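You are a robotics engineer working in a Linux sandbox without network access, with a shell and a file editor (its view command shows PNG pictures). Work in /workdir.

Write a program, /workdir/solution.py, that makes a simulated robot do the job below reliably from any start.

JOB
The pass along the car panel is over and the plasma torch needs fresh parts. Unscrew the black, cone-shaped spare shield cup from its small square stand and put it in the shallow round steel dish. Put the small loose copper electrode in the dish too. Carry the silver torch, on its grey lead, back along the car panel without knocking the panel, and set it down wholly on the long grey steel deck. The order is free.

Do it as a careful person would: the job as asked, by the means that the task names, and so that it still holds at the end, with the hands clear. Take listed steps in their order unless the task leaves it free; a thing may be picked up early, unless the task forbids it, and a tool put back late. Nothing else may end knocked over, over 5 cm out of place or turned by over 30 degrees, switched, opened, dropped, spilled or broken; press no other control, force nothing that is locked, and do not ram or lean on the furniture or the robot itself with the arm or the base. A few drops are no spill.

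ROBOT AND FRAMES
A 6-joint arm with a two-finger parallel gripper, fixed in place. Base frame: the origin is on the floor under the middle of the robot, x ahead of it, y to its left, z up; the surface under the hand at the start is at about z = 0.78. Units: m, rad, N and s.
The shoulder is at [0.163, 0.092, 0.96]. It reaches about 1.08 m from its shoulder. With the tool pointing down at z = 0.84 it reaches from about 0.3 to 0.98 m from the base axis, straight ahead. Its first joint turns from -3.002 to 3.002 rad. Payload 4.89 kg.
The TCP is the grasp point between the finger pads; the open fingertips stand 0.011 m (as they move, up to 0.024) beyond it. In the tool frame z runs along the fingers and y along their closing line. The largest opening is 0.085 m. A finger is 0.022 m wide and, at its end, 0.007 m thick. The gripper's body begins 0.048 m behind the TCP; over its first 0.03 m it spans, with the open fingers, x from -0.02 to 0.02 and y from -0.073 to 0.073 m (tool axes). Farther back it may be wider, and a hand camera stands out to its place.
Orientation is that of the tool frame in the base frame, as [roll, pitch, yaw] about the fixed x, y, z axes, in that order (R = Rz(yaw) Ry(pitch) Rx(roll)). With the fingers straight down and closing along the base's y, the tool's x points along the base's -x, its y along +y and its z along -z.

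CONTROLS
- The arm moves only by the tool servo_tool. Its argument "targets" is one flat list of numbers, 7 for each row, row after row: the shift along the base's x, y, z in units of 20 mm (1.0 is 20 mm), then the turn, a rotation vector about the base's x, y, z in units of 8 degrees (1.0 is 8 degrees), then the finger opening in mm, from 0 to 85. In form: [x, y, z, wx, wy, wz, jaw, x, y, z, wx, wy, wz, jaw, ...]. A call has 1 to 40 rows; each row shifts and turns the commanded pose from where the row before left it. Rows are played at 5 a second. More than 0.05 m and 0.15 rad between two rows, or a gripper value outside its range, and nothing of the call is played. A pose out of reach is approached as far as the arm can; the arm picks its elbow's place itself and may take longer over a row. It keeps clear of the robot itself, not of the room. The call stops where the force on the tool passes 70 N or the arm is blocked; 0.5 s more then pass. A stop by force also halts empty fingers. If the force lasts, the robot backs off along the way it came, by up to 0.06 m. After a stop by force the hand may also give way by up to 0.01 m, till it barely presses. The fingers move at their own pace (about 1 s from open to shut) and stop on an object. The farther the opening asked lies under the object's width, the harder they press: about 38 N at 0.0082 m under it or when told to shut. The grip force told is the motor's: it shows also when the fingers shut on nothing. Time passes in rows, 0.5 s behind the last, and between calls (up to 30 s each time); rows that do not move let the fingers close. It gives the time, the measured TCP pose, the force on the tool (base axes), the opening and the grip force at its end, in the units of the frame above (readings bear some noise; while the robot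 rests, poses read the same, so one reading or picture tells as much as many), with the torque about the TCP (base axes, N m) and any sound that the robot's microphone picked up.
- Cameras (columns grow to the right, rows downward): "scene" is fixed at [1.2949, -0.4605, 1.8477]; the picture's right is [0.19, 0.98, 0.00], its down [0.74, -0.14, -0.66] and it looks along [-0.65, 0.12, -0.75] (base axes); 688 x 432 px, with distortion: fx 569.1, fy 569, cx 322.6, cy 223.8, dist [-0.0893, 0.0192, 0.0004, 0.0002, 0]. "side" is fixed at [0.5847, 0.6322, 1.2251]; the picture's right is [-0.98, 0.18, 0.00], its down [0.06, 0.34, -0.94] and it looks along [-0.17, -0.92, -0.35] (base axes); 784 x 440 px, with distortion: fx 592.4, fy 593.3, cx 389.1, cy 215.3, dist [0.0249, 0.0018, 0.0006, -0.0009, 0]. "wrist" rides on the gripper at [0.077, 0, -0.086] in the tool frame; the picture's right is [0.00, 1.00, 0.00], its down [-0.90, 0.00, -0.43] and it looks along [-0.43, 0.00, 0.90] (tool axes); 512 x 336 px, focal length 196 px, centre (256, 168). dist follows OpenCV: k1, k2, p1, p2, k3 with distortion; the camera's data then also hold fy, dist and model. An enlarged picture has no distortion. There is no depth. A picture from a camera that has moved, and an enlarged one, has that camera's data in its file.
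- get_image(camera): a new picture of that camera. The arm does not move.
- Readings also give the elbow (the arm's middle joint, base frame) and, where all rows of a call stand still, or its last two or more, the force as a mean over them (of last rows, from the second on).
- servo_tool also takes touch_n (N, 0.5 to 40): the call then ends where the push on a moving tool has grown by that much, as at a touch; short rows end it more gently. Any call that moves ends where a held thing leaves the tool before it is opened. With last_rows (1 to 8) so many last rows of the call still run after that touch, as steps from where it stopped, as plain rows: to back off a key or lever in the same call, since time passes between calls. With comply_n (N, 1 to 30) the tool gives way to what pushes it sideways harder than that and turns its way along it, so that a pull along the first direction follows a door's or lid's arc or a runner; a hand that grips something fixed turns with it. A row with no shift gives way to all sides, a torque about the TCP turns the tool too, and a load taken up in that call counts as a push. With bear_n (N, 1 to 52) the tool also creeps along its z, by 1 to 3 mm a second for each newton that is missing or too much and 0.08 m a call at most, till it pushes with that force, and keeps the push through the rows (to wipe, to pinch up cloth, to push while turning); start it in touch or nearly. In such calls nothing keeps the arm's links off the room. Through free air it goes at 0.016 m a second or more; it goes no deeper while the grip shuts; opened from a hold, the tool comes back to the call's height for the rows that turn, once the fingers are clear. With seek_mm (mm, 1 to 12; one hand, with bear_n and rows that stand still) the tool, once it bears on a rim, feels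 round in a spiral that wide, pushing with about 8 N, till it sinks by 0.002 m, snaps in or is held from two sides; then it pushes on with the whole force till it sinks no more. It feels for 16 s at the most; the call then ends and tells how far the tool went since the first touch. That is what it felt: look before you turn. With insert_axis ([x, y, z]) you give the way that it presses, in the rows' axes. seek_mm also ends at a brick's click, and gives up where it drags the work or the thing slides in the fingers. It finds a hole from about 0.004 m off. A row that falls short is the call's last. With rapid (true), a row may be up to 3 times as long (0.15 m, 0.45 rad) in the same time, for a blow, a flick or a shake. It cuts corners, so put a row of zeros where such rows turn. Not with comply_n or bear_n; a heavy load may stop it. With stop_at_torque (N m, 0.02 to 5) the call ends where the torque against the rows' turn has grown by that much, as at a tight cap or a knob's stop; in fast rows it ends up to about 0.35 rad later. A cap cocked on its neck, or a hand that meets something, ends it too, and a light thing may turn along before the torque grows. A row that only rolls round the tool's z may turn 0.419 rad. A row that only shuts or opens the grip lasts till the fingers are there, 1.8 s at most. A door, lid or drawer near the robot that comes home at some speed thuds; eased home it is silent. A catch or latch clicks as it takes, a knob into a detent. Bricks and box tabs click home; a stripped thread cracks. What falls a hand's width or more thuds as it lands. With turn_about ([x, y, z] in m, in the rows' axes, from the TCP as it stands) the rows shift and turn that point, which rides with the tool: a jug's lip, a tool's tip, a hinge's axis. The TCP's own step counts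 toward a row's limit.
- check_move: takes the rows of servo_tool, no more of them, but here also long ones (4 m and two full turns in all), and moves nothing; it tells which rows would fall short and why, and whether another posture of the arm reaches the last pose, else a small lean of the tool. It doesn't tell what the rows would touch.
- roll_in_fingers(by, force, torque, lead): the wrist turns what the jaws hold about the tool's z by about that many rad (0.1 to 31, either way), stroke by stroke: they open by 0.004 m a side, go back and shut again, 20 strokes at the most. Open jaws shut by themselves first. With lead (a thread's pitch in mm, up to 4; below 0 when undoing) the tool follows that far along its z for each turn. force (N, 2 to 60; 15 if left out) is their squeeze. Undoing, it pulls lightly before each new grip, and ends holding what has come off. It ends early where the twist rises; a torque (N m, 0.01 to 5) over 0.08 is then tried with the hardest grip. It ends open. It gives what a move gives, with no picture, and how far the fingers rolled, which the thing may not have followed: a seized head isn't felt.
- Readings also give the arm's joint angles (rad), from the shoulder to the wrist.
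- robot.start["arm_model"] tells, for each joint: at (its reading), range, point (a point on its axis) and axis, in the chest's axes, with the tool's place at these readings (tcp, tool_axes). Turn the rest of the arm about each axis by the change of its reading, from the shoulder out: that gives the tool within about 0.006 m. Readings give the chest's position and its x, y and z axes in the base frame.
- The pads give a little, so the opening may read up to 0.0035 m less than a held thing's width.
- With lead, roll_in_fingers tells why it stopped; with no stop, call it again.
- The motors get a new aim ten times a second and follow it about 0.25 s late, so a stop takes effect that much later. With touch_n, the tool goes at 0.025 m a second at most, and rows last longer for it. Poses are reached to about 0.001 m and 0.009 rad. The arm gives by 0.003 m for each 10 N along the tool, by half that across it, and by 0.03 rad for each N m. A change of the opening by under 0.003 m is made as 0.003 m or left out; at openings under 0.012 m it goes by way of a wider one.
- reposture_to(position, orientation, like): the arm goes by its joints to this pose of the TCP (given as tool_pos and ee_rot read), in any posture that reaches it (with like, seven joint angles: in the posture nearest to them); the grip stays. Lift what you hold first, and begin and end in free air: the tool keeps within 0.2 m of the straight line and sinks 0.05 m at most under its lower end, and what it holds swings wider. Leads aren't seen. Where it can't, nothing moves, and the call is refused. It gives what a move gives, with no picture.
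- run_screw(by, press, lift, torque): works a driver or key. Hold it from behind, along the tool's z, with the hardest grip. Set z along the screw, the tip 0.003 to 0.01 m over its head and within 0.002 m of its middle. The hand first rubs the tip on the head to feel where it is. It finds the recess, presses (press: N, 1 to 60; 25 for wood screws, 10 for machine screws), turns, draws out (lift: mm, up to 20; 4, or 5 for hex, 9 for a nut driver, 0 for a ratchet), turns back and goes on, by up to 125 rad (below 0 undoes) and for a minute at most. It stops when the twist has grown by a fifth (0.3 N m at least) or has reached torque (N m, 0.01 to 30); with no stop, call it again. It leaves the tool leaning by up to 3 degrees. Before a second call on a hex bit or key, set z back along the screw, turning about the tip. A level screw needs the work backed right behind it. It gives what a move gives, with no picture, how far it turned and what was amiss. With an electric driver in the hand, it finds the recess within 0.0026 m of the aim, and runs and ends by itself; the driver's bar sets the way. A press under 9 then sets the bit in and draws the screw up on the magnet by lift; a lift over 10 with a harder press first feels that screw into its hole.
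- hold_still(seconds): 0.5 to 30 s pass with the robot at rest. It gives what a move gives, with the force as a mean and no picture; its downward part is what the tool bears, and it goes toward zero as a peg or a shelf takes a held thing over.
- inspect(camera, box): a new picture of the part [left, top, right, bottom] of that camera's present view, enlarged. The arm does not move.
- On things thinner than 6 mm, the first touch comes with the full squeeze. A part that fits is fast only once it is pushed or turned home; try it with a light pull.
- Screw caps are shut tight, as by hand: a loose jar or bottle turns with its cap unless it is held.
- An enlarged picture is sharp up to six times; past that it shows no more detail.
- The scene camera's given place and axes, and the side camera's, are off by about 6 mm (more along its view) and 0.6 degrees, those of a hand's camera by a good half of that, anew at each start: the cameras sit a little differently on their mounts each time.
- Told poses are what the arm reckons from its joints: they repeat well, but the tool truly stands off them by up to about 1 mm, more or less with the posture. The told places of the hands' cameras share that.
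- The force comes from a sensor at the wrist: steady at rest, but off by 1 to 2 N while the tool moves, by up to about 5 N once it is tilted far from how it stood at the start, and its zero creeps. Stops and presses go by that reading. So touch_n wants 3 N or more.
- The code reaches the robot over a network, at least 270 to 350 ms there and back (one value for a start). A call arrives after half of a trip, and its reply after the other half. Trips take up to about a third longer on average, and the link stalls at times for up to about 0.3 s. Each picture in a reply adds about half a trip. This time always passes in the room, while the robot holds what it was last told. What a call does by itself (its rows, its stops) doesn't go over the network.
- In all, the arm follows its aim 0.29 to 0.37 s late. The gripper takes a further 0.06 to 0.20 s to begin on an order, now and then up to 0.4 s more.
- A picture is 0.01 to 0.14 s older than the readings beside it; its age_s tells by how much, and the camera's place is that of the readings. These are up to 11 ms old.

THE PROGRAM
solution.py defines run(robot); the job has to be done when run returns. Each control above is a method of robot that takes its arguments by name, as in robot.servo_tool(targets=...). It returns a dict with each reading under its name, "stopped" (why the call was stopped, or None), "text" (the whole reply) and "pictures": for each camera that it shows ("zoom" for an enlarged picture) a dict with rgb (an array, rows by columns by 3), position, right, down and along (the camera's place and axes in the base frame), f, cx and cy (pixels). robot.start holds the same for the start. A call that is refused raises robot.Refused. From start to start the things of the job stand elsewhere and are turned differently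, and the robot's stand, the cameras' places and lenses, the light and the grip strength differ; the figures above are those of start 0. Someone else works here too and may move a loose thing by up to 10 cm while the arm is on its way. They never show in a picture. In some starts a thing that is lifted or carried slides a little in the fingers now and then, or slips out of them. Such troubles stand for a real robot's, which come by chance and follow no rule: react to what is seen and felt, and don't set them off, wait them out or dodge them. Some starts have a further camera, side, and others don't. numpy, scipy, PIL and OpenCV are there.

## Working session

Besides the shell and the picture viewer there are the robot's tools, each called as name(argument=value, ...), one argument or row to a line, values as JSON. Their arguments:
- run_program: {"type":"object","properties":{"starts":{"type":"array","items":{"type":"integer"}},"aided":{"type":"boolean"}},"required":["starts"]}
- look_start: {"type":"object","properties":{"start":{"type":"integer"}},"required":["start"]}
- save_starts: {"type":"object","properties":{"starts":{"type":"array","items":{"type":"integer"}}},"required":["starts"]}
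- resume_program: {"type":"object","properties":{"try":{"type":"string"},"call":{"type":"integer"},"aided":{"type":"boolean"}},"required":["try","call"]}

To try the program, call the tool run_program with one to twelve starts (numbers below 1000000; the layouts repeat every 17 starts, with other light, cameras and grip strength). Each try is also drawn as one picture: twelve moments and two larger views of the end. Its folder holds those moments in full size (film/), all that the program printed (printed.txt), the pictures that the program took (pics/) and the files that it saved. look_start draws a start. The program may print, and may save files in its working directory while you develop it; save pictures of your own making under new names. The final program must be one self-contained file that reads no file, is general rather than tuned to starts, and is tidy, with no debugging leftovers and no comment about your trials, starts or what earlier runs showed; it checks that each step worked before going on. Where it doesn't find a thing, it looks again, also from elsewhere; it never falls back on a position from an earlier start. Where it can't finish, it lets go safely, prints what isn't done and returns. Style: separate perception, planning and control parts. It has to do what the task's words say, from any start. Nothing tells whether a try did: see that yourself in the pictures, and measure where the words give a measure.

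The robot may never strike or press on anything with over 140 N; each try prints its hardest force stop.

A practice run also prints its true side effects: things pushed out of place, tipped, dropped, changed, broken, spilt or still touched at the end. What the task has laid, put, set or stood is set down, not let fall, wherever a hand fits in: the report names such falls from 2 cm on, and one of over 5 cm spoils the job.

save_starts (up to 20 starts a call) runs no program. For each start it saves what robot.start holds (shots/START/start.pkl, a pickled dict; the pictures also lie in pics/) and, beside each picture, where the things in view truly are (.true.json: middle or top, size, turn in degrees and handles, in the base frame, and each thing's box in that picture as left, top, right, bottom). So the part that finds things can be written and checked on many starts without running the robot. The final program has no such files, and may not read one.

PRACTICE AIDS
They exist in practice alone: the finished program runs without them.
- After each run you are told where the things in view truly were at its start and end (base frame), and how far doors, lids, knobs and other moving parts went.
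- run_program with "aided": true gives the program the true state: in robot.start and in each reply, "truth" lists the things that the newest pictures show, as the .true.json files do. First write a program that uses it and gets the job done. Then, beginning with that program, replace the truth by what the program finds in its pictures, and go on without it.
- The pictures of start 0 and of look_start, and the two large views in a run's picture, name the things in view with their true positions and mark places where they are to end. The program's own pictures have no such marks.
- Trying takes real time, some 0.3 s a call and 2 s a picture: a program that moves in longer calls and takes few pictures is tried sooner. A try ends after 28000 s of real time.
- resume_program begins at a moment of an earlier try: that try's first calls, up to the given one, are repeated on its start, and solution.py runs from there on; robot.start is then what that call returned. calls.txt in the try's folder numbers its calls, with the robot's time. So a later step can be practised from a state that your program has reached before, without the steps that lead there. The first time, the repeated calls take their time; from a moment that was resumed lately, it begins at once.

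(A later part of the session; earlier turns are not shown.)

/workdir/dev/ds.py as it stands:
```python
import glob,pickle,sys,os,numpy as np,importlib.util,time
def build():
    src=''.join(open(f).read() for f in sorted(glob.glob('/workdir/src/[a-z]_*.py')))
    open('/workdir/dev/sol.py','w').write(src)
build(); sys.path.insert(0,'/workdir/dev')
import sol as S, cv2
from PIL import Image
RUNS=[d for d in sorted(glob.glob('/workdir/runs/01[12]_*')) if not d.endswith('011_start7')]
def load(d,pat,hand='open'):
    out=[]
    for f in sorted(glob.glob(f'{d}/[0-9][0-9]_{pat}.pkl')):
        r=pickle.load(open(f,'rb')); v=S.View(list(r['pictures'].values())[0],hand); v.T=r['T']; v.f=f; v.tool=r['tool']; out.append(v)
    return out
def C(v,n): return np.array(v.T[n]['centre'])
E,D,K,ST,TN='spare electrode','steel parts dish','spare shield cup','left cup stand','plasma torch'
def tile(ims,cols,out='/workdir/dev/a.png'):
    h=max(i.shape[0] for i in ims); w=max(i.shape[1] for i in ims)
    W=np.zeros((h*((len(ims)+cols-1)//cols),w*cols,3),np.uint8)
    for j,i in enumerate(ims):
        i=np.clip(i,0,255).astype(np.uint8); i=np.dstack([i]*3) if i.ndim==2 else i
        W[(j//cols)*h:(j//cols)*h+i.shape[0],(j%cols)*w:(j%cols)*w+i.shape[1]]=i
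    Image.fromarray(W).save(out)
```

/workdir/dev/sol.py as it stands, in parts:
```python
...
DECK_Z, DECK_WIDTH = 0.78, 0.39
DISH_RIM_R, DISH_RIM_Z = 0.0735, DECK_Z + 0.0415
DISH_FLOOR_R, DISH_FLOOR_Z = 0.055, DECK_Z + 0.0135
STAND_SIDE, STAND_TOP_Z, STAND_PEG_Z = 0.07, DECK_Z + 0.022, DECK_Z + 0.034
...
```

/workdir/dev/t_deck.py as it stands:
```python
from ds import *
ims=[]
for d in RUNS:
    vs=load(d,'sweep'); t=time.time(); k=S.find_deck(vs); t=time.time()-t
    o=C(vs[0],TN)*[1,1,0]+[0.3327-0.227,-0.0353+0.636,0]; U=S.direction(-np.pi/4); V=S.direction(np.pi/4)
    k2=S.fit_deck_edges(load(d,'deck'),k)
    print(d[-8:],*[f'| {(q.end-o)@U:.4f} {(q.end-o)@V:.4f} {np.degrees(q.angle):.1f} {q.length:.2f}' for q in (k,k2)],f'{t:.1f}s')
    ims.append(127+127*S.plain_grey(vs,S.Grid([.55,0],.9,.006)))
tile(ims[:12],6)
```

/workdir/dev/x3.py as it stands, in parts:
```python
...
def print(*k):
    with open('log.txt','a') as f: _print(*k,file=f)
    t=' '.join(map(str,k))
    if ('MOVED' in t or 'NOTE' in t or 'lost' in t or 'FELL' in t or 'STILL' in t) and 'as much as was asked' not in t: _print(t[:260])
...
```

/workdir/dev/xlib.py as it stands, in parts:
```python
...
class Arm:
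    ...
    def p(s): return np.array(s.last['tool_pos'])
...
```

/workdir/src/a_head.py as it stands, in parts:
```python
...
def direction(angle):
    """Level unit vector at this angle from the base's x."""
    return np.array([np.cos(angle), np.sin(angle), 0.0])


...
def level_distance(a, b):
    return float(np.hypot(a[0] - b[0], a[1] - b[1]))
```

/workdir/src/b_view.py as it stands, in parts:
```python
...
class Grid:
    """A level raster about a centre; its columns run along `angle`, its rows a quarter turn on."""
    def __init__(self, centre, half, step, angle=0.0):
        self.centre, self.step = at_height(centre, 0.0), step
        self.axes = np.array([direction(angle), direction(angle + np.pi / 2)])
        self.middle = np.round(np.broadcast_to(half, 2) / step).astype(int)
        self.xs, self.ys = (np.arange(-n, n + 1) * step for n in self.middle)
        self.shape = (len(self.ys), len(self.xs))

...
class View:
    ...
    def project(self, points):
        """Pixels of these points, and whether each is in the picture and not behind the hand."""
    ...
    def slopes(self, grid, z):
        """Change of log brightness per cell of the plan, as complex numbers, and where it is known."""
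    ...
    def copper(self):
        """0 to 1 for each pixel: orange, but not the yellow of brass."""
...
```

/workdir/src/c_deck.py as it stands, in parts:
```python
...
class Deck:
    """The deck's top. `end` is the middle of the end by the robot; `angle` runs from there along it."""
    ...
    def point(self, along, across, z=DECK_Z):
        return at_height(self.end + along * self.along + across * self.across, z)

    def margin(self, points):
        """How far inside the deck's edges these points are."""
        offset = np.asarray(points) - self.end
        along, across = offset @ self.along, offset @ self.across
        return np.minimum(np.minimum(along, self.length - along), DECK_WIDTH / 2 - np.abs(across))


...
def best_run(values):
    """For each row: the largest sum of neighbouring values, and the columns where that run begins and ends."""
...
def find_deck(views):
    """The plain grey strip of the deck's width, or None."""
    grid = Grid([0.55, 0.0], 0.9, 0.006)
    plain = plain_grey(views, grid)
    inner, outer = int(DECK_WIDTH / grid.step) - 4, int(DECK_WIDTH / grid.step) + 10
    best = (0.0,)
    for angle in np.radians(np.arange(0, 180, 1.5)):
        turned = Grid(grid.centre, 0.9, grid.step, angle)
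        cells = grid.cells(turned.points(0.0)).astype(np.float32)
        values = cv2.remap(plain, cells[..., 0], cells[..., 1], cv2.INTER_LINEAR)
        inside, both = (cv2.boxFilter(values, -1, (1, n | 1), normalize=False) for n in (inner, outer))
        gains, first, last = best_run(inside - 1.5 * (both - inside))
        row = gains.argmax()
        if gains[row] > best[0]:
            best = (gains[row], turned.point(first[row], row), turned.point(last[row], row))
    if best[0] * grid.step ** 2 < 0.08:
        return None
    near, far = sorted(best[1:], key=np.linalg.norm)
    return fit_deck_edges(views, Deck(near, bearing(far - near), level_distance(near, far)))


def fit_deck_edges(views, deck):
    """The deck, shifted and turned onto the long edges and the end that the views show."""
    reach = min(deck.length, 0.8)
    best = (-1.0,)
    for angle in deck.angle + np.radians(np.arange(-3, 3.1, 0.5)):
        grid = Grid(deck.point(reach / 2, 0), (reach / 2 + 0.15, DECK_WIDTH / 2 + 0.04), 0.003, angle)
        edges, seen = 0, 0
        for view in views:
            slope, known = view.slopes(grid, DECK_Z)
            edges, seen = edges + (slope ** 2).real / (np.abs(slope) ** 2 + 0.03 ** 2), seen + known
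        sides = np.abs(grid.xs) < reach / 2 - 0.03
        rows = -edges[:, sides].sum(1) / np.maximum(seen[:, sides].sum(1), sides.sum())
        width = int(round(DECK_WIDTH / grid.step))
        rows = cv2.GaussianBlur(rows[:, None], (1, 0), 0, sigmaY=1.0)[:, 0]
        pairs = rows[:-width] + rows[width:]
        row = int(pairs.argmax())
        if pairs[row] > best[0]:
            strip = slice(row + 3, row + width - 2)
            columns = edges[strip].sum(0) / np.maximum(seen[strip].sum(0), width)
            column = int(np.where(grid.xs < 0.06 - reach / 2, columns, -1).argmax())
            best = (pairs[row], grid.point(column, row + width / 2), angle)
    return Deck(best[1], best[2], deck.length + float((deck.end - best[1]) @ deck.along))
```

View /workdir/dev/a.png

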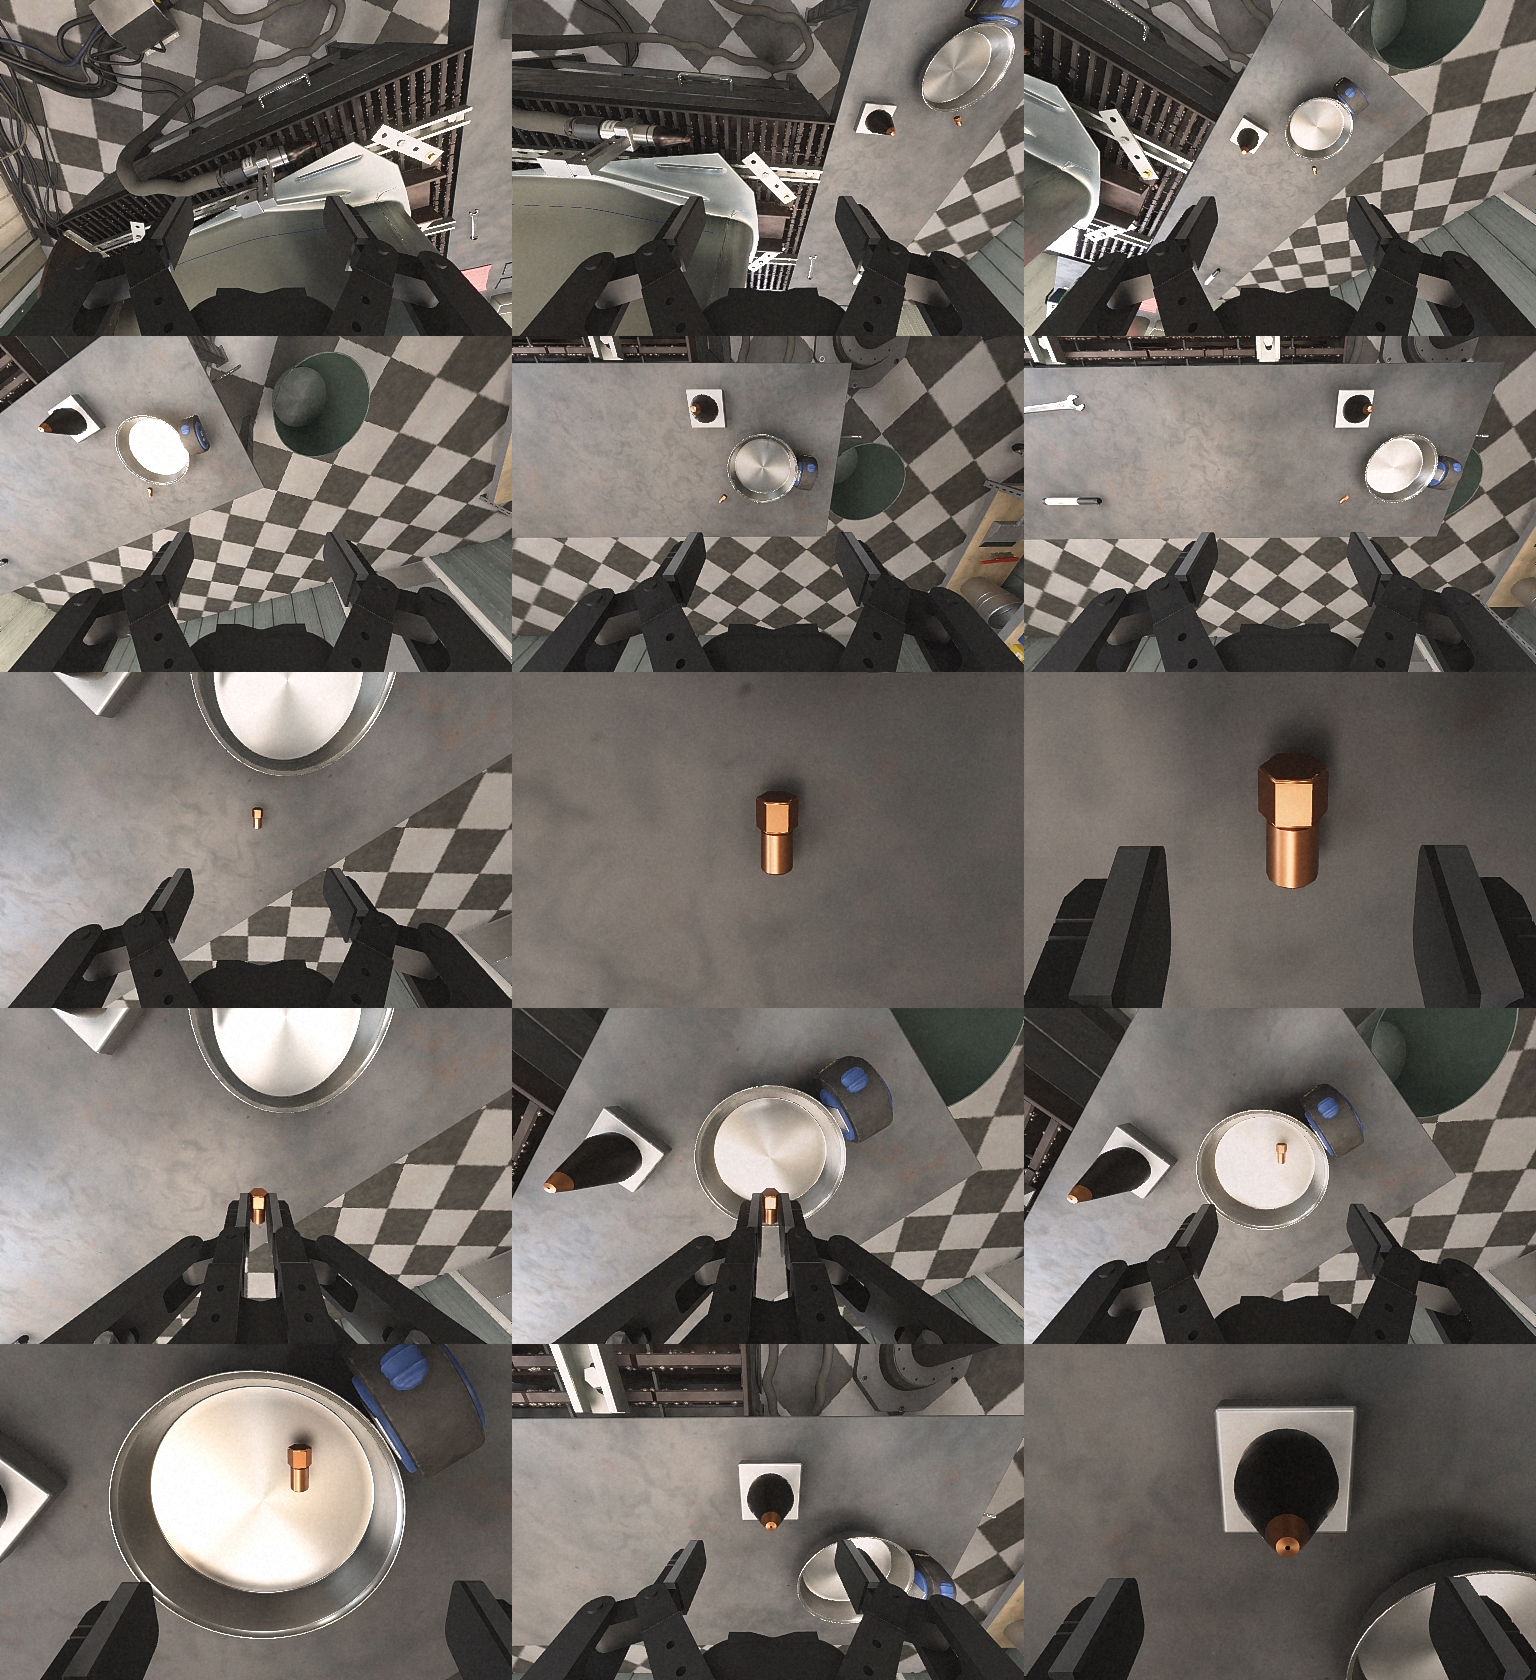

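View /workdir/start0/pics/000_scene.png

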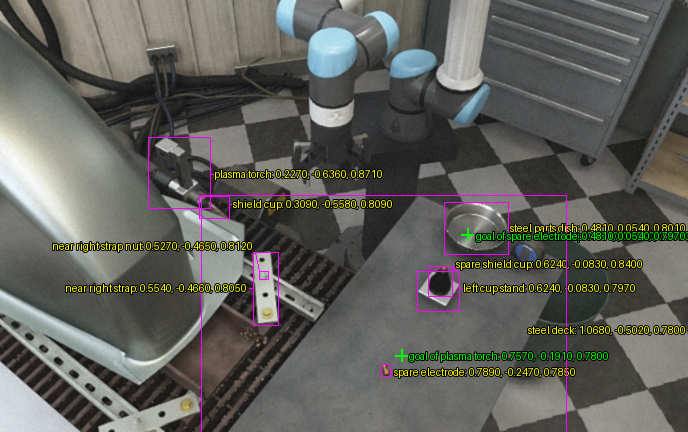

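```bash
cd /workdir && python3 - <<'E'
import re
s=open('src/c_deck.py').read()
s=s.replace("gains, first, last = best_run(inside - 1.5 * (both - inside))","gains, first, last = best_run(inside - 1.5 * (both - inside))")
s=s.replace("""        grid = Grid(deck.point(reach / 2, 0), (reach / 2 + 0.15, DECK_WIDTH / 2 + 0.04), 0.003, angle)""","""        grid = Grid(deck.point(reach / 2, 0), (reach / 2 + 0.35, DECK_WIDTH / 2 + 0.04), 0.003, angle)""")
open('src/c_deck.py','w').write(s)
E
cd dev && python3 t_deck.py; grep -h "t go\|t grip\|t touch" ../runs/012_start15/log.txt ../runs/012_start16/log.txt ../runs/012_start21/log.txt ../runs/012_start12/log.txt
```

```text
_start10 | -0.0063 0.1988 -46.0 1.03 | -0.0083 0.1953 -45.5 1.04 1.3s
_start11 | -0.0098 0.1825 -44.5 0.99 | -0.0089 0.1860 -45.0 0.99 1.0s
1_start3 | -0.0091 0.1863 -44.5 1.04 | -0.0111 0.1868 -45.0 1.04 1.0s
1_start4 | -0.0097 0.1869 -44.5 0.99 | -0.0118 0.1874 -45.0 0.99 1.0s
1_start5 | -0.0105 0.1861 -45.5 0.99 | -0.0035 0.1856 -45.0 0.98 1.0s
1_start6 | -0.0105 0.1884 -45.0 0.99 | -0.0095 0.1924 -46.0 0.99 1.0s
1_start9 | -0.0052 0.1929 -45.5 1.03 | -0.0012 0.1924 -45.0 1.03 1.0s
_start12 | -0.0099 0.1822 -44.5 0.99 | -0.0059 0.1887 -45.0 0.98 1.0s
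_start13 | -0.0093 0.1898 -45.0 1.04 | -0.0083 0.1868 -45.0 1.04 0.9s
_start14 | -0.0084 0.1847 -45.0 1.04 | -0.0074 0.1847 -45.0 1.04 1.0s
_start15 | -0.0096 0.1780 -43.5 0.99 | -0.0118 0.1860 -45.5 0.99 1.0s
_start16 | -0.0055 0.1794 -45.0 0.98 | -0.0014 0.1889 -45.5 0.98 1.0s
_start17 | -0.0083 0.1906 -45.0 1.04 | -0.0103 0.1911 -45.5 1.04 1.1s
_start18 | -0.0046 0.1928 -46.0 1.03 | -0.0066 0.1924 -45.5 1.04 1.0s
_start19 | -0.0083 0.1957 -46.5 1.04 | -0.0045 0.1908 -44.5 1.03 1.1s
_start20 | -0.0123 0.1929 -45.0 1.04 | -0.0173 0.1899 -45.0 1.04 1.1s
_start21 | -0.0038 0.1876 -45.0 0.98 | -0.0058 0.1936 -45.0 0.98 1.1s
_start25 | -0.0083 0.1846 -45.0 1.04 | -0.0013 0.1846 -45.0 1.03 1.1s
2_start7 | -0.0083 0.1884 -45.5 1.04 | -0.0043 0.1853 -45.5 1.03 1.1s
t grip 143.9 [0.3493, -0.5204, 0.9448] [0.8, -0.2, -0.1] 0.036 34.8 | [0.35, -0.4995, 0.871] 133.0 90 0.78
t go 145.6 [0.3492, -0.5204, 0.9543] [-1.2, 0.2, -15.3] 0.036 34.9 | [0.3493, -0.5002, 0.88] 133.0 90 0.789
t go 147.6 [0.3202, -0.4707, 0.9648] [-0.8, -0.5, -15.6] 0.0356 34.3 | [0.321, -0.4465, 0.892] 133.0 87 0.795
t go 153.1 [0.3201, -0.2007, 0.9609] [-1.8, -0.8, -15.5] 0.036 34.8 | [0.321, -0.1778, 0.884] 133.0 87 0.788
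t go 155.5 [0.3198, -0.1694, 0.9992] [-1.4, -1.1, -17.6] 0.036 35.0 | [0.3217, -0.1445, 0.92] 133.0 84 0.818
t go 158.6 [0.3788, -0.0598, 1.0] [-3.1, 0.6, -18.6] 0.036 35.2 | [0.379, -0.0349, 0.92] 132.0 84 0.818
t go 162.1 [0.4385, 0.0791, 0.9992] [-6.3, 0.1, -16.3] 0.0364 35.2 | [0.4377, 0.0945, 0.909] 131.0 90 0.817
t go 165.2 [0.4401, 0.17, 0.9993] [-6.7, -0.5, -16.8] 0.0364 34.5 | [0.4405, 0.185, 0.909] 131.0 90 0.817
t go 166.6 [0.4412, 0.1707, 0.9714] [-3.6, 0.6, -14.4] 0.0364 35.2 | [0.4419, 0.1836, 0.88] 132.0 92 0.784
t touch 168.3 [0.4405, 0.1709, 0.9656] [-3.1, 2.2, -12.8] 0.0364 34.9 | [0.4412, 0.1814, 0.873] 131.0 94 0.774
t grip 147.0 [0.3486, -0.5204, 0.944] [-0.2, -0.3, -0.1] 0.036 21.5 | [0.35, -0.4995, 0.871] 133.0 90 0.78
t go 149.0 [0.3499, -0.5217, 0.9586] [-1.3, -0.9, -13.6] 0.036 21.8 | [0.3514, -0.5009, 0.886] 132.0 90 0.794
t go 151.1 [0.3206, -0.4698, 0.961] [-1.3, 0.1, -15.6] 0.036 21.1 | [0.3224, -0.4465, 0.888] 133.0 87 0.792
t go 156.6 [0.3198, -0.1998, 0.9606] [-2.6, -1.6, -15.4] 0.036 21.7 | [0.3217, -0.1785, 0.88] 133.0 88 0.786
t go 159.0 [0.3202, -0.1699, 1.0002] [-1.9, -1.0, -18.5] 0.036 21.9 | [0.3224, -0.1438, 0.921] 133.0 84 0.818
t go 162.1 [0.3792, -0.0602, 1.0008] [-3.6, 0.6, -17.9] 0.036 21.8 | [0.3797, -0.0342, 0.92] 132.0 84 0.817
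t go 165.6 [0.4398, 0.0792, 0.9979] [-5.7, -0.9, -17.5] 0.0371 22.1 | [0.4398, 0.0966, 0.913] 130.0 91 0.82
t go 168.6 [0.4402, 0.1691, 1.0001] [-5.3, -0.9, -17.9] 0.0371 21.9 | [0.4419, 0.1864, 0.915] 130.0 91 0.822
t go 170.1 [0.4402, 0.1706, 0.9711] [-3.1, -0.3, -16.2] 0.0371 21.4 | [0.4412, 0.1857, 0.885] 130.0 92 0.789
t touch 172.0 [0.4397, 0.1708, 0.9602] [-3.8, 0.2, -15.0] 0.0377 22.0 | [0.4405, 0.1836, 0.873] 129.0 94 0.775
t grip 147.7 [0.3493, -0.5206, 0.9449] [0.0, -0.6, 3.0] 0.036 21.6 | [0.35, -0.4995, 0.871] 133.0 90 0.78
t go 149.9 [0.3492, -0.5206, 0.9575] [-2.5, 0.1, -14.8] 0.036 21.7 | [0.35, -0.4995, 0.884] 132.0 90 0.792
t go 151.8 [0.3199, -0.4705, 0.9616] [-0.8, -1.4, -15.2] 0.036 22.0 | [0.3217, -0.4472, 0.888] 133.0 87 0.791
t go 157.4 [0.3202, -0.1995, 0.9595] [-2.1, -1.1, -15.7] 0.036 21.4 | [0.321, -0.1764, 0.886] 133.0 87 0.789
t go 159.9 [0.3204, -0.1708, 1.0003] [-1.5, -1.6, -17.6] 0.036 21.6 | [0.3217, -0.1431, 0.927] 133.0 84 0.824
t go 163.1 [0.3794, -0.0598, 0.9999] [-3.6, -0.9, -17.4] 0.036 22.1 | [0.3804, -0.0335, 0.923] 131.0 84 0.82
t go 166.6 [0.4397, 0.0796, 0.9982] [-6.3, -0.9, -17.4] 0.0372 21.4 | [0.4405, 0.0987, 0.917] 130.0 90 0.825
t go 169.8 [0.4397, 0.1704, 1.0003] [-5.0, -1.0, -17.7] 0.0372 22.2 | [0.4405, 0.1892, 0.918] 130.0 90 0.827
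t go 171.3 [0.4406, 0.1706, 0.9704] [-3.6, -0.3, -15.7] 0.0372 21.5 | [0.4426, 0.1871, 0.887] 130.0 92 0.792
t touch 173.3 [0.4399, 0.1706, 0.9573] [-3.1, -0.3, -14.8] 0.0376 21.6 | [0.4412, 0.1843, 0.873] 129.0 94 0.774
t grip 139.8 [0.349, -0.5204, 0.9443] [-0.9, 0.9, 0.7] 0.036 35.9 | [0.35, -0.4995, 0.871] 133.0 90 0.78
t go 141.6 [0.3497, -0.5205, 0.9538] [-1.5, 0.3, -14.5] 0.036 35.8 | [0.35, -0.4995, 0.881] 133.0 90 0.789
t go 143.7 [0.3206, -0.4702, 0.965] [-0.9, -0.5, -15.8] 0.0356 36.0 | [0.321, -0.4465, 0.892] 134.0 87 0.796
t go 149.2 [0.3204, -0.2006, 0.9603] [-1.9, -1.5, -16.3] 0.0356 36.0 | [0.3217, -0.1771, 0.888] 133.0 87 0.792
t go 151.6 [0.3198, -0.1698, 1.0005] [-2.1, -1.1, -17.7] 0.0356 35.8 | [0.321, -0.1438, 0.928] 133.0 86 0.829
t go 154.7 [0.3786, -0.0587, 0.9993] [-3.5, 2.6, -17.5] 0.036 35.2 | [0.379, -0.0321, 0.927] 131.0 84 0.825
t go 158.2 [0.4393, 0.0783, 0.9995] [-7.0, -0.1, -16.9] 0.0364 35.3 | [0.4398, 0.1008, 0.926] 131.0 88 0.83
t go 161.1 [0.4408, 0.1693, 1.0002] [-6.6, -0.7, -16.7] 0.0364 35.8 | [0.4419, 0.1921, 0.926] 131.0 88 0.831
t go 162.6 [0.4405, 0.1715, 0.9715] [-3.9, 0.9, -14.6] 0.0364 35.7 | [0.4419, 0.1921, 0.896] 132.0 90 0.804
t touch 164.8 [0.4407, 0.1719, 0.9511] [-2.7, 0.2, -12.5] 0.0364 35.6 | [0.4419, 0.1878, 0.873] 131.0 94 0.774
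```

```bash
cd /workdir && cat > src/d_outline.py <<'E'


# ---------------------------------------------------------------------------------------------
# Perception: things known by their level outlines (dish, stand, torch)
# ---------------------------------------------------------------------------------------------
@dataclass
class Outline:
    """Points of an edge at the height z in a thing's own frame, and its normals, as complex numbers."""
    points: np.ndarray
    normals: np.ndarray
    z: float

    @classmethod
    def circle(cls, radius, z):
        normals = np.exp(1j * np.arange(0, 2 * np.pi, 0.002 / radius))
        return cls(radius * normals, normals, z)

    @classmethod
    def lines(cls, pairs, z):
        points = [np.linspace(a, b, max(2, int(abs(b - a) / 0.002))) for a, b in pairs]
        normals = [np.full(len(p), 1j * (b - a) / abs(b - a)) for p, (a, b) in zip(points, pairs)]
        return cls(np.concatenate(points), np.concatenate(normals), z)

    @classmethod
    def box(cls, length, width, z):
        corners = [complex(x * length / 2, y * width / 2) for x, y in ((1, 1), (-1, 1), (-1, -1), (1, -1), (1, 1))]
        return cls.lines(list(zip(corners, corners[1:])), z)

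    def kernels(self, step, turn):
        """The outline drawn in cells: its doubled normal directions, and its bare weight."""
        cells = self.points * np.exp(1j * turn) / step
        half = int(np.abs(cells).max()) + 2
        x, y = cells.real + half, cells.imag + half
        doubled, bare = np.zeros((2 * half + 1,) * 2, complex), np.zeros((2 * half + 1,) * 2)
        for column, row in itertools.product((x.astype(int), x.astype(int) + 1), (y.astype(int), y.astype(int) + 1)):
            share = (1 - np.abs(x - column)) * (1 - np.abs(y - row)) / len(cells)
            np.add.at(doubled, (row, column), share * (self.normals * np.exp(1j * turn)) ** 2)
            np.add.at(bare, (row, column), share)
        return doubled, bare


@dataclass
class Sighting:
    centre: np.ndarray
    angle: float
    score: float


def correlate(image, kernel):
    return cv2.filter2D(image.astype(np.float32), -1, kernel.astype(np.float32), borderType=cv2.BORDER_CONSTANT)


def outline_scores(views, outlines, grid, angles):
    """For each angle and cell: how well the edges in the views follow the outlines, up to 1."""
    scores = np.zeros((len(angles), *grid.shape), np.float32)
    for outline in outlines:
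        edges, seen = 0, 0
        for view in views:
            slope, known = view.slopes(grid, outline.z)
            edges, seen = edges + slope ** 2 / (np.abs(slope) ** 2 + 0.04 ** 2), seen + known
        for score, angle in zip(scores, angles):
            doubled, bare = outline.kernels(grid.step, angle - grid.angle)
            agreement = correlate(edges.real, doubled.real) + correlate(edges.imag, doubled.imag)
            score += agreement / np.maximum(correlate(seen, bare), 0.3 + 0.4 * len(views)) / len(outlines)
    return scores


def match(views, outlines, near, reach, angles=(0.0,), step=0.003, allowed=None):
    """The best place and angle for the outlines within `reach` of `near`."""
    size = max(np.abs(outline.points).max() for outline in outlines)
    grid = Grid(near, reach + size + 3 * step, step)
    inside = np.hypot(*np.meshgrid(grid.xs, grid.ys)) <= reach
    if allowed:
        inside &= allowed(grid.points(DECK_Z))
    scores = np.where(inside, outline_scores(views, outlines, grid, angles), -1)
    index, row, column = np.unravel_index(scores.argmax(), scores.shape)
    return Sighting(grid.point(column, row), float(angles[index]), float(scores.max()))


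DISH_OUTLINES = [Outline.circle(DISH_RIM_R, DISH_RIM_Z), Outline.circle(DISH_FLOOR_R, DISH_FLOOR_Z)]
STAND_OUTLINES = [Outline.box(STAND_SIDE, STAND_SIDE, STAND_TOP_Z)]


def find_dish(views, deck, near, reach):
    rough = match(views, DISH_OUTLINES, near, reach, allowed=lambda points: deck.margin(points) > 0)
    dish = match(views, DISH_OUTLINES, rough.centre, 0.005, step=0.0015)
    dish.score = rough.score
    return dish


def find_stand(views, deck, near, reach):
    rough = match(views, STAND_OUTLINES, near, reach, np.radians(np.arange(0, 90, 6)),
                  allowed=lambda points: deck.margin(points) > 0)
    stand = match(views, STAND_OUTLINES, rough.centre, 0.005, rough.angle + np.radians(np.arange(-4, 5, 2)), 0.0015)
    stand.score = rough.score
    return stand
E
sed -i 's/self.centre, self.step = at_height(centre, 0.0), step/self.centre, self.step, self.angle = at_height(centre, 0.0), step, angle/' src/b_view.py
cat >> dev/ds.py <<'E'
U=S.direction(-np.pi/4); V=S.direction(np.pi/4)
def origin(d):
    return C(load(d,'sweep')[0],TN)*[1,1,0]+[0.3327-0.227,-0.0353+0.636,0]
def deck(d):
    return S.Deck(origin(d)-.008*U+.187*V,-np.pi/4,1.0)
E
cat > dev/t_dish.py <<'E'
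from ds import *
def second(vs,ol,k,near,reach,c,angles):
    return S.match(vs,ol,near,reach,angles,allowed=lambda p:(k.margin(p)>0)&(np.linalg.norm((p-c)[...,:2],axis=-1)>.04)).score
for d in RUNS:
    k=deck(d); out=[]
    for name,fn,ol,ang,sets in ((D,S.find_dish,S.DISH_OUTLINES,[0],[('sweep','open'),('deck','open'),('dish_e','narrow'),('dish1','open'),('dish_c','cup'),('dish2','open')]),(ST,S.find_stand,S.STAND_OUTLINES,np.radians(np.arange(0,90,6)),[('sweep','open'),('deck','open'),('c','open'),('cz','open'),('deck2','open')])):
        for pat,h in sets:
            vs=load(d,pat,h)
            if not vs: continue
            if pat in('c','cz'): vs=vs[-2:] if pat=='cz' else vs[-1:]
            c=C(vs[-1],name); near,reach=(k.point(.4,0),.5) if 'deck' in pat or pat=='sweep' else (c+[.02,.01,0],.13)
            s=fn(vs,k,near,reach); out.append(f'{S.level_distance(s.centre,c)*1e3:3.0f} {s.score:.2f}/{second(vs,ol,k,near,reach,c,ang):.2f}')
        out.append('||')
    print(d[-7:],' '.join(out))
E
cd dev && time python3 t_dish.py
```

```text
start10   6 0.42/0.19   3 0.43/0.18   3 0.40/0.22   8 0.51/0.23   7 0.43/0.17   5 0.45/0.21 ||   5 0.63/0.31   5 0.72/0.40   4 0.68/0.38   2 0.56/0.28   5 0.82/0.44 ||
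start11   6 0.48/0.20   3 0.56/0.18  10 0.39/0.17   4 0.45/0.19   9 0.43/0.14   7 0.44/0.23 ||   2 0.50/0.29   2 0.69/0.38   2 0.69/0.30   1 0.62/0.26   1 0.83/0.42 ||
_start3   4 0.54/0.29   3 0.54/0.25  25 0.43/0.14   3 0.38/0.18  10 0.42/0.15  11 0.46/0.20 ||   1 0.59/0.35   1 0.70/0.40   1 0.69/0.38   1 0.66/0.29   1 0.81/0.41 ||
_start4   5 0.50/0.20   7 0.57/0.23   6 0.39/0.15   1 0.48/0.22   9 0.44/0.18  15 0.48/0.23 ||   2 0.56/0.37   3 0.66/0.38   3 0.67/0.31   3 0.54/0.25   4 0.83/0.41 ||
_start5  12 0.46/0.22   9 0.43/0.26   2 0.42/0.20   2 0.53/0.28  10 0.43/0.15  12 0.46/0.20 ||   7 0.52/0.28   3 0.67/0.39   4 0.60/0.31   4 0.56/0.30   3 0.83/0.43 ||
_start6   4 0.48/0.25   4 0.47/0.17   6 0.40/0.18   3 0.49/0.27  12 0.41/0.17  12 0.47/0.25 ||   3 0.55/0.29   2 0.75/0.39   2 0.71/0.41   3 0.66/0.33   2 0.85/0.43 ||
_start9   5 0.41/0.22   7 0.44/0.24   5 0.41/0.22   5 0.55/0.27   6 0.39/0.16   6 0.46/0.22 ||   7 0.40/0.31   6 0.64/0.39   3 0.63/0.29   4 0.54/0.24   5 0.80/0.46 ||
start12   7 0.42/0.21   8 0.43/0.20   2 0.41/0.22   1 0.54/0.26  11 0.43/0.16   9 0.44/0.19 ||   4 0.53/0.31   2 0.70/0.39   3 0.64/0.30   1 0.58/0.25   1 0.82/0.44 ||
start13   7 0.47/0.20   9 0.47/0.20   4 0.41/0.17   3 0.54/0.20  10 0.46/0.27  11 0.49/0.23 ||   2 0.64/0.31   2 0.76/0.39   3 0.70/0.31   1 0.68/0.27   3 0.85/0.43 ||
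start14   9 0.49/0.25  11 0.58/0.23  11 0.42/0.13   1 0.46/0.22  11 0.46/0.22  11 0.48/0.20 ||   5 0.54/0.29   4 0.71/0.40   4 0.70/0.38   4 0.63/0.24   5 0.84/0.44 ||
start15   5 0.47/0.23   6 0.41/0.18  16 0.37/0.20  10 0.42/0.19  12 0.43/0.17   9 0.41/0.20 ||   3 0.48/0.28   3 0.70/0.38   5 0.67/0.30   3 0.52/0.30   3 0.83/0.41 ||
start16   6 0.51/0.23   4 0.56/0.20  12 0.45/0.15   3 0.55/0.23  10 0.46/0.15  10 0.46/0.24 ||   6 0.58/0.30   6 0.73/0.38   4 0.68/0.36   3 0.56/0.33   6 0.82/0.43 ||
start17   9 0.35/0.18   7 0.44/0.18   9 0.38/0.17   4 0.49/0.22  10 0.42/0.24  12 0.50/0.23 ||   1 0.63/0.34   0 0.75/0.40   1 0.69/0.29   1 0.68/0.30   0 0.82/0.42 ||
start18   2 0.50/0.21   3 0.58/0.22   9 0.43/0.15   4 0.49/0.20  10 0.42/0.16   7 0.50/0.22 ||   4 0.58/0.28   4 0.74/0.41   4 0.69/0.38   1 0.61/0.34   4 0.84/0.49 ||
start19   6 0.47/0.23   5 0.57/0.24   3 0.43/0.14   4 0.51/0.27   6 0.41/0.14   7 0.48/0.25 ||   7 0.41/0.29   6 0.66/0.42   3 0.65/0.29   1 0.55/0.24   5 0.80/0.46 ||
start20   2 0.56/0.27   9 0.57/0.31  28 0.43/0.17   5 0.47/0.24 150 0.18/0.18  50 0.20/0.20 ||   6 0.63/0.30   7 0.73/0.40   5 0.70/0.38   4 0.55/0.27   6 0.63/0.42 ||
start21   1 0.50/0.20   1 0.58/0.24   8 0.42/0.14   1 0.48/0.21   6 0.43/0.14   4 0.46/0.25 ||   4 0.57/0.36   5 0.70/0.37   4 0.69/0.30   1 0.56/0.25   5 0.83/0.41 ||
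start25  12 0.43/0.21  12 0.45/0.26  10 0.43/0.18   2 0.54/0.27  12 0.45/0.17   5 0.44/0.20 ||   6 0.53/0.29   4 0.75/0.40   5 0.68/0.32   6 0.53/0.28   6 0.83/0.44 ||
_start7   8 0.49/0.27   6 0.56/0.23  13 0.41/0.15   9 0.47/0.22  12 0.44/0.16   9 0.47/0.17 ||   7 0.61/0.31   6 0.75/0.40   4 0.69/0.36   5 0.53/0.25   6 0.86/0.54 ||
real	0m55.279s
user	0m53.852s
sys	0m1.863s
```

```bash
cd /workdir/dev && cat > t_dish2.py <<'E'
from ds import *
rs=np.arange(.04,.085,.0005); zs=np.arange(.775,.835,.001); a=np.exp(1j*np.linspace(0,2*np.pi,180,endpoint=False))
ims=[]
for d in RUNS[:12]:
    M=np.zeros((len(zs),len(rs))); W=M.copy()
    for pat,h in [('sweep','open'),('deck','open'),('dish1','open'),('dish1z','open'),('dish_e','narrow'),('deck2','open'),('c','open'),('e','open')]:
        for v in load(d,pat,h):
            c=C(v,D); g=S.Grid(c,.09,.001)
            for i,z in enumerate(zs):
                s,k=v.slopes(g,z); e=s**2/(abs(s)**2+.03**2); v._plans={}
                P=rs[:,None]*a[None]/.001; x=(P.real+g.middle[0]).astype(np.float32); y=(P.imag+g.middle[1]).astype(np.float32)
                f=lambda im: cv2.remap(im.astype(np.float32),x,y,cv2.INTER_LINEAR)
                M[i]+=((f(e.real)+1j*f(e.imag))*np.conj(a**2)).real.sum(1); W[i]+=f(k).sum(1)
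    M/=W; from scipy.ndimage import maximum_filter
    pk=np.argwhere((M==maximum_filter(M,7))&(M>.2)); print(d[-7:],v.T[D].get('size'),[(round(rs[j],4),round(zs[i],3),round(M[i,j],2)) for i,j in pk])
    ims.append(cv2.resize(M[::-1]*400,None,fx=4,fy=4))
tile(ims,4)
E
time python3 t_dish2.py 2>&1 | sed 's/np.float64//g'
```

```text
start10 [0.15, 0.146, 0.042] [((0.066), (0.793), (0.5)), ((0.061), (0.799), (0.48)), ((0.072), (0.82), (0.56))]
start11 [0.15, 0.146, 0.042] [((0.0625), (0.797), (0.69)), ((0.0735), (0.816), (0.63)), ((0.075), (0.823), (0.65))]
_start3 [0.15, 0.146, 0.042] [((0.063), (0.799), (0.62)), ((0.0715), (0.821), (0.62)), ((0.076), (0.826), (0.65))]
_start4 [0.15, 0.146, 0.042] [((0.062), (0.798), (0.58)), ((0.073), (0.821), (0.62)), ((0.076), (0.827), (0.53))]
_start5 [0.15, 0.146, 0.042] [((0.064), (0.783), (0.74)), ((0.072), (0.806), (0.63)), ((0.0765), (0.811), (0.63)), ((0.073), (0.815), (0.55)), ((0.08), (0.829), (0.22))]
_start6 [0.15, 0.146, 0.042] [((0.0645), (0.792), (0.66)), ((0.0725), (0.816), (0.62)), ((0.076), (0.822), (0.62))]
_start9 [0.15, 0.146, 0.042] [((0.0635), (0.789), (0.51)), ((0.071), (0.814), (0.55))]
start12 [0.15, 0.146, 0.042] [((0.062), (0.789), (0.66)), ((0.0715), (0.811), (0.57)), ((0.075), (0.816), (0.59))]
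start13 [0.15, 0.146, 0.042] [((0.0645), (0.791), (0.72)), ((0.072), (0.814), (0.62)), ((0.0765), (0.82), (0.63))]
start14 [0.15, 0.146, 0.042] [((0.064), (0.788), (0.64)), ((0.0725), (0.809), (0.61)), ((0.077), (0.815), (0.67)), ((0.085), (0.833), (0.21))]
start15 [0.15, 0.146, 0.042] [((0.0665), (0.797), (0.58)), ((0.0735), (0.82), (0.54)), ((0.0745), (0.825), (0.54))]
start16 [0.15, 0.146, 0.042] [((0.066), (0.789), (0.52)), ((0.06), (0.794), (0.45)), ((0.0745), (0.814), (0.65))]
real	0m31.459s
user	0m31.216s
sys	0m0.134s
```

View /workdir/dev/a.png

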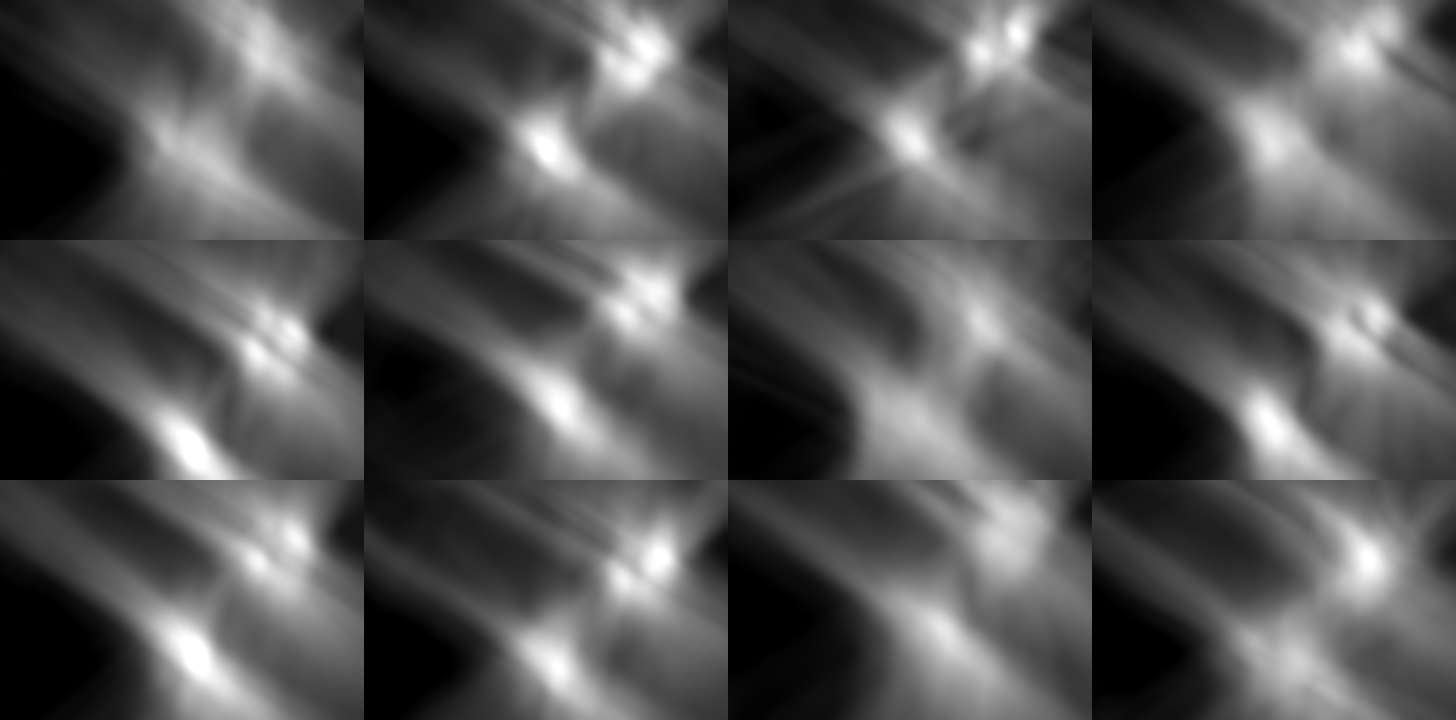

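```bash
cd /workdir && sed -i 's/^DISH_RIM_R, DISH_RIM_Z = .*/DISH_RIM_R, DISH_RIM_Z = 0.074, DECK_Z + 0.04/; s/^DISH_FLOOR_R, DISH_FLOOR_Z = .*/DISH_FLOOR_R, DISH_FLOOR_Z = 0.0635, DECK_Z + 0.013/' src/a_head.py && cd dev && python3 t_dish.py | cut -c1-100
cat > t_cop.py <<'E'
from ds import *
ims=[]
for d in RUNS:
    for pat,name,half in (('deck',E,20),('deck',K,20),('ez',E,90),('dish2z',K,160),('dish1z',E,120)):
        v=load(d,pat)[-1]; p=v.project(C(v,name))[0].astype(int); im=np.pad(np.dstack([v.rgb,v.copper()*255]),((200,200),(200,200),(0,0)))[p[1]+200-half:p[1]+200+half,p[0]+200-half:p[0]+200+half]
        im=cv2.resize(im,(80,80),interpolation=cv2.INTER_AREA if half>40 else cv2.INTER_NEAREST); ims+= [im[...,:3],im[...,3]]
tile(ims,20)
E
python3 t_cop.py
```

```text
start10   5 0.64/0.18   6 0.65/0.22   4 0.58/0.18   4 0.75/0.21   4 0.63/0.17   6 0.72/0.26 ||   5 0
start11   2 0.65/0.21   3 0.74/0.18   1 0.58/0.20   1 0.74/0.19   4 0.65/0.20   2 0.77/0.32 ||   2 0
_start3   6 0.68/0.30   4 0.76/0.23   3 0.57/0.14   1 0.66/0.19   1 0.65/0.11   4 0.74/0.26 ||   1 0
_start4   6 0.72/0.18   7 0.70/0.19   6 0.56/0.18   4 0.77/0.23   4 0.60/0.17   4 0.77/0.32 ||   2 0
_start5   6 0.66/0.21   4 0.59/0.20   1 0.55/0.21   7 0.69/0.26   1 0.55/0.15   4 0.54/0.24 ||   7 0
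_start6   2 0.68/0.26   1 0.79/0.18   3 0.66/0.15   4 0.79/0.27   2 0.63/0.13   1 0.75/0.24 ||   3 0
_start9   2 0.58/0.21   4 0.59/0.23   6 0.51/0.23   3 0.70/0.28   8 0.51/0.16   4 0.49/0.25 ||   7 0
start12   5 0.63/0.19   1 0.57/0.19   1 0.56/0.21   6 0.72/0.24   3 0.54/0.14   1 0.56/0.23 ||   4 0
start13   3 0.75/0.19   3 0.77/0.19   3 0.66/0.18   1 0.81/0.21   1 0.66/0.18   1 0.81/0.20 ||   2 0
start14   5 0.71/0.23   4 0.75/0.20   3 0.56/0.14   4 0.71/0.20   1 0.66/0.18   1 0.73/0.21 ||   5 0
start15   1 0.58/0.23   1 0.59/0.18   6 0.58/0.18   5 0.69/0.19   5 0.60/0.15   2 0.69/0.23 ||   3 0
start16   5 0.72/0.21   4 0.76/0.22   4 0.62/0.14   4 0.80/0.21   3 0.62/0.14   3 0.75/0.28 ||   6 0
start17   2 0.56/0.18   3 0.70/0.19   1 0.62/0.17   3 0.78/0.16   3 0.62/0.24   1 0.77/0.21 ||   1 0
start18   6 0.75/0.20   5 0.78/0.25   2 0.62/0.13   4 0.80/0.19   4 0.64/0.16   2 0.79/0.26 ||   4 0
start19   5 0.59/0.25   3 0.74/0.25   7 0.53/0.14   3 0.69/0.25   7 0.55/0.12   3 0.60/0.27 ||   7 0
start20  10 0.70/0.29   8 0.78/0.31   6 0.57/0.17   6 0.78/0.25 157 0.18/0.18  61 0.21/0.21 ||   6 0
start21   4 0.72/0.18   8 0.70/0.18   2 0.57/0.20   1 0.77/0.23   6 0.63/0.17   6 0.75/0.32 ||   4 0
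start25   6 0.68/0.22   4 0.73/0.23   4 0.62/0.17   4 0.79/0.24   4 0.63/0.16   4 0.69/0.20 ||   6 0
_start7   2 0.66/0.25   5 0.75/0.23   4 0.63/0.12   5 0.78/0.22   5 0.65/0.13   3 0.77/0.19 ||   7 0
```

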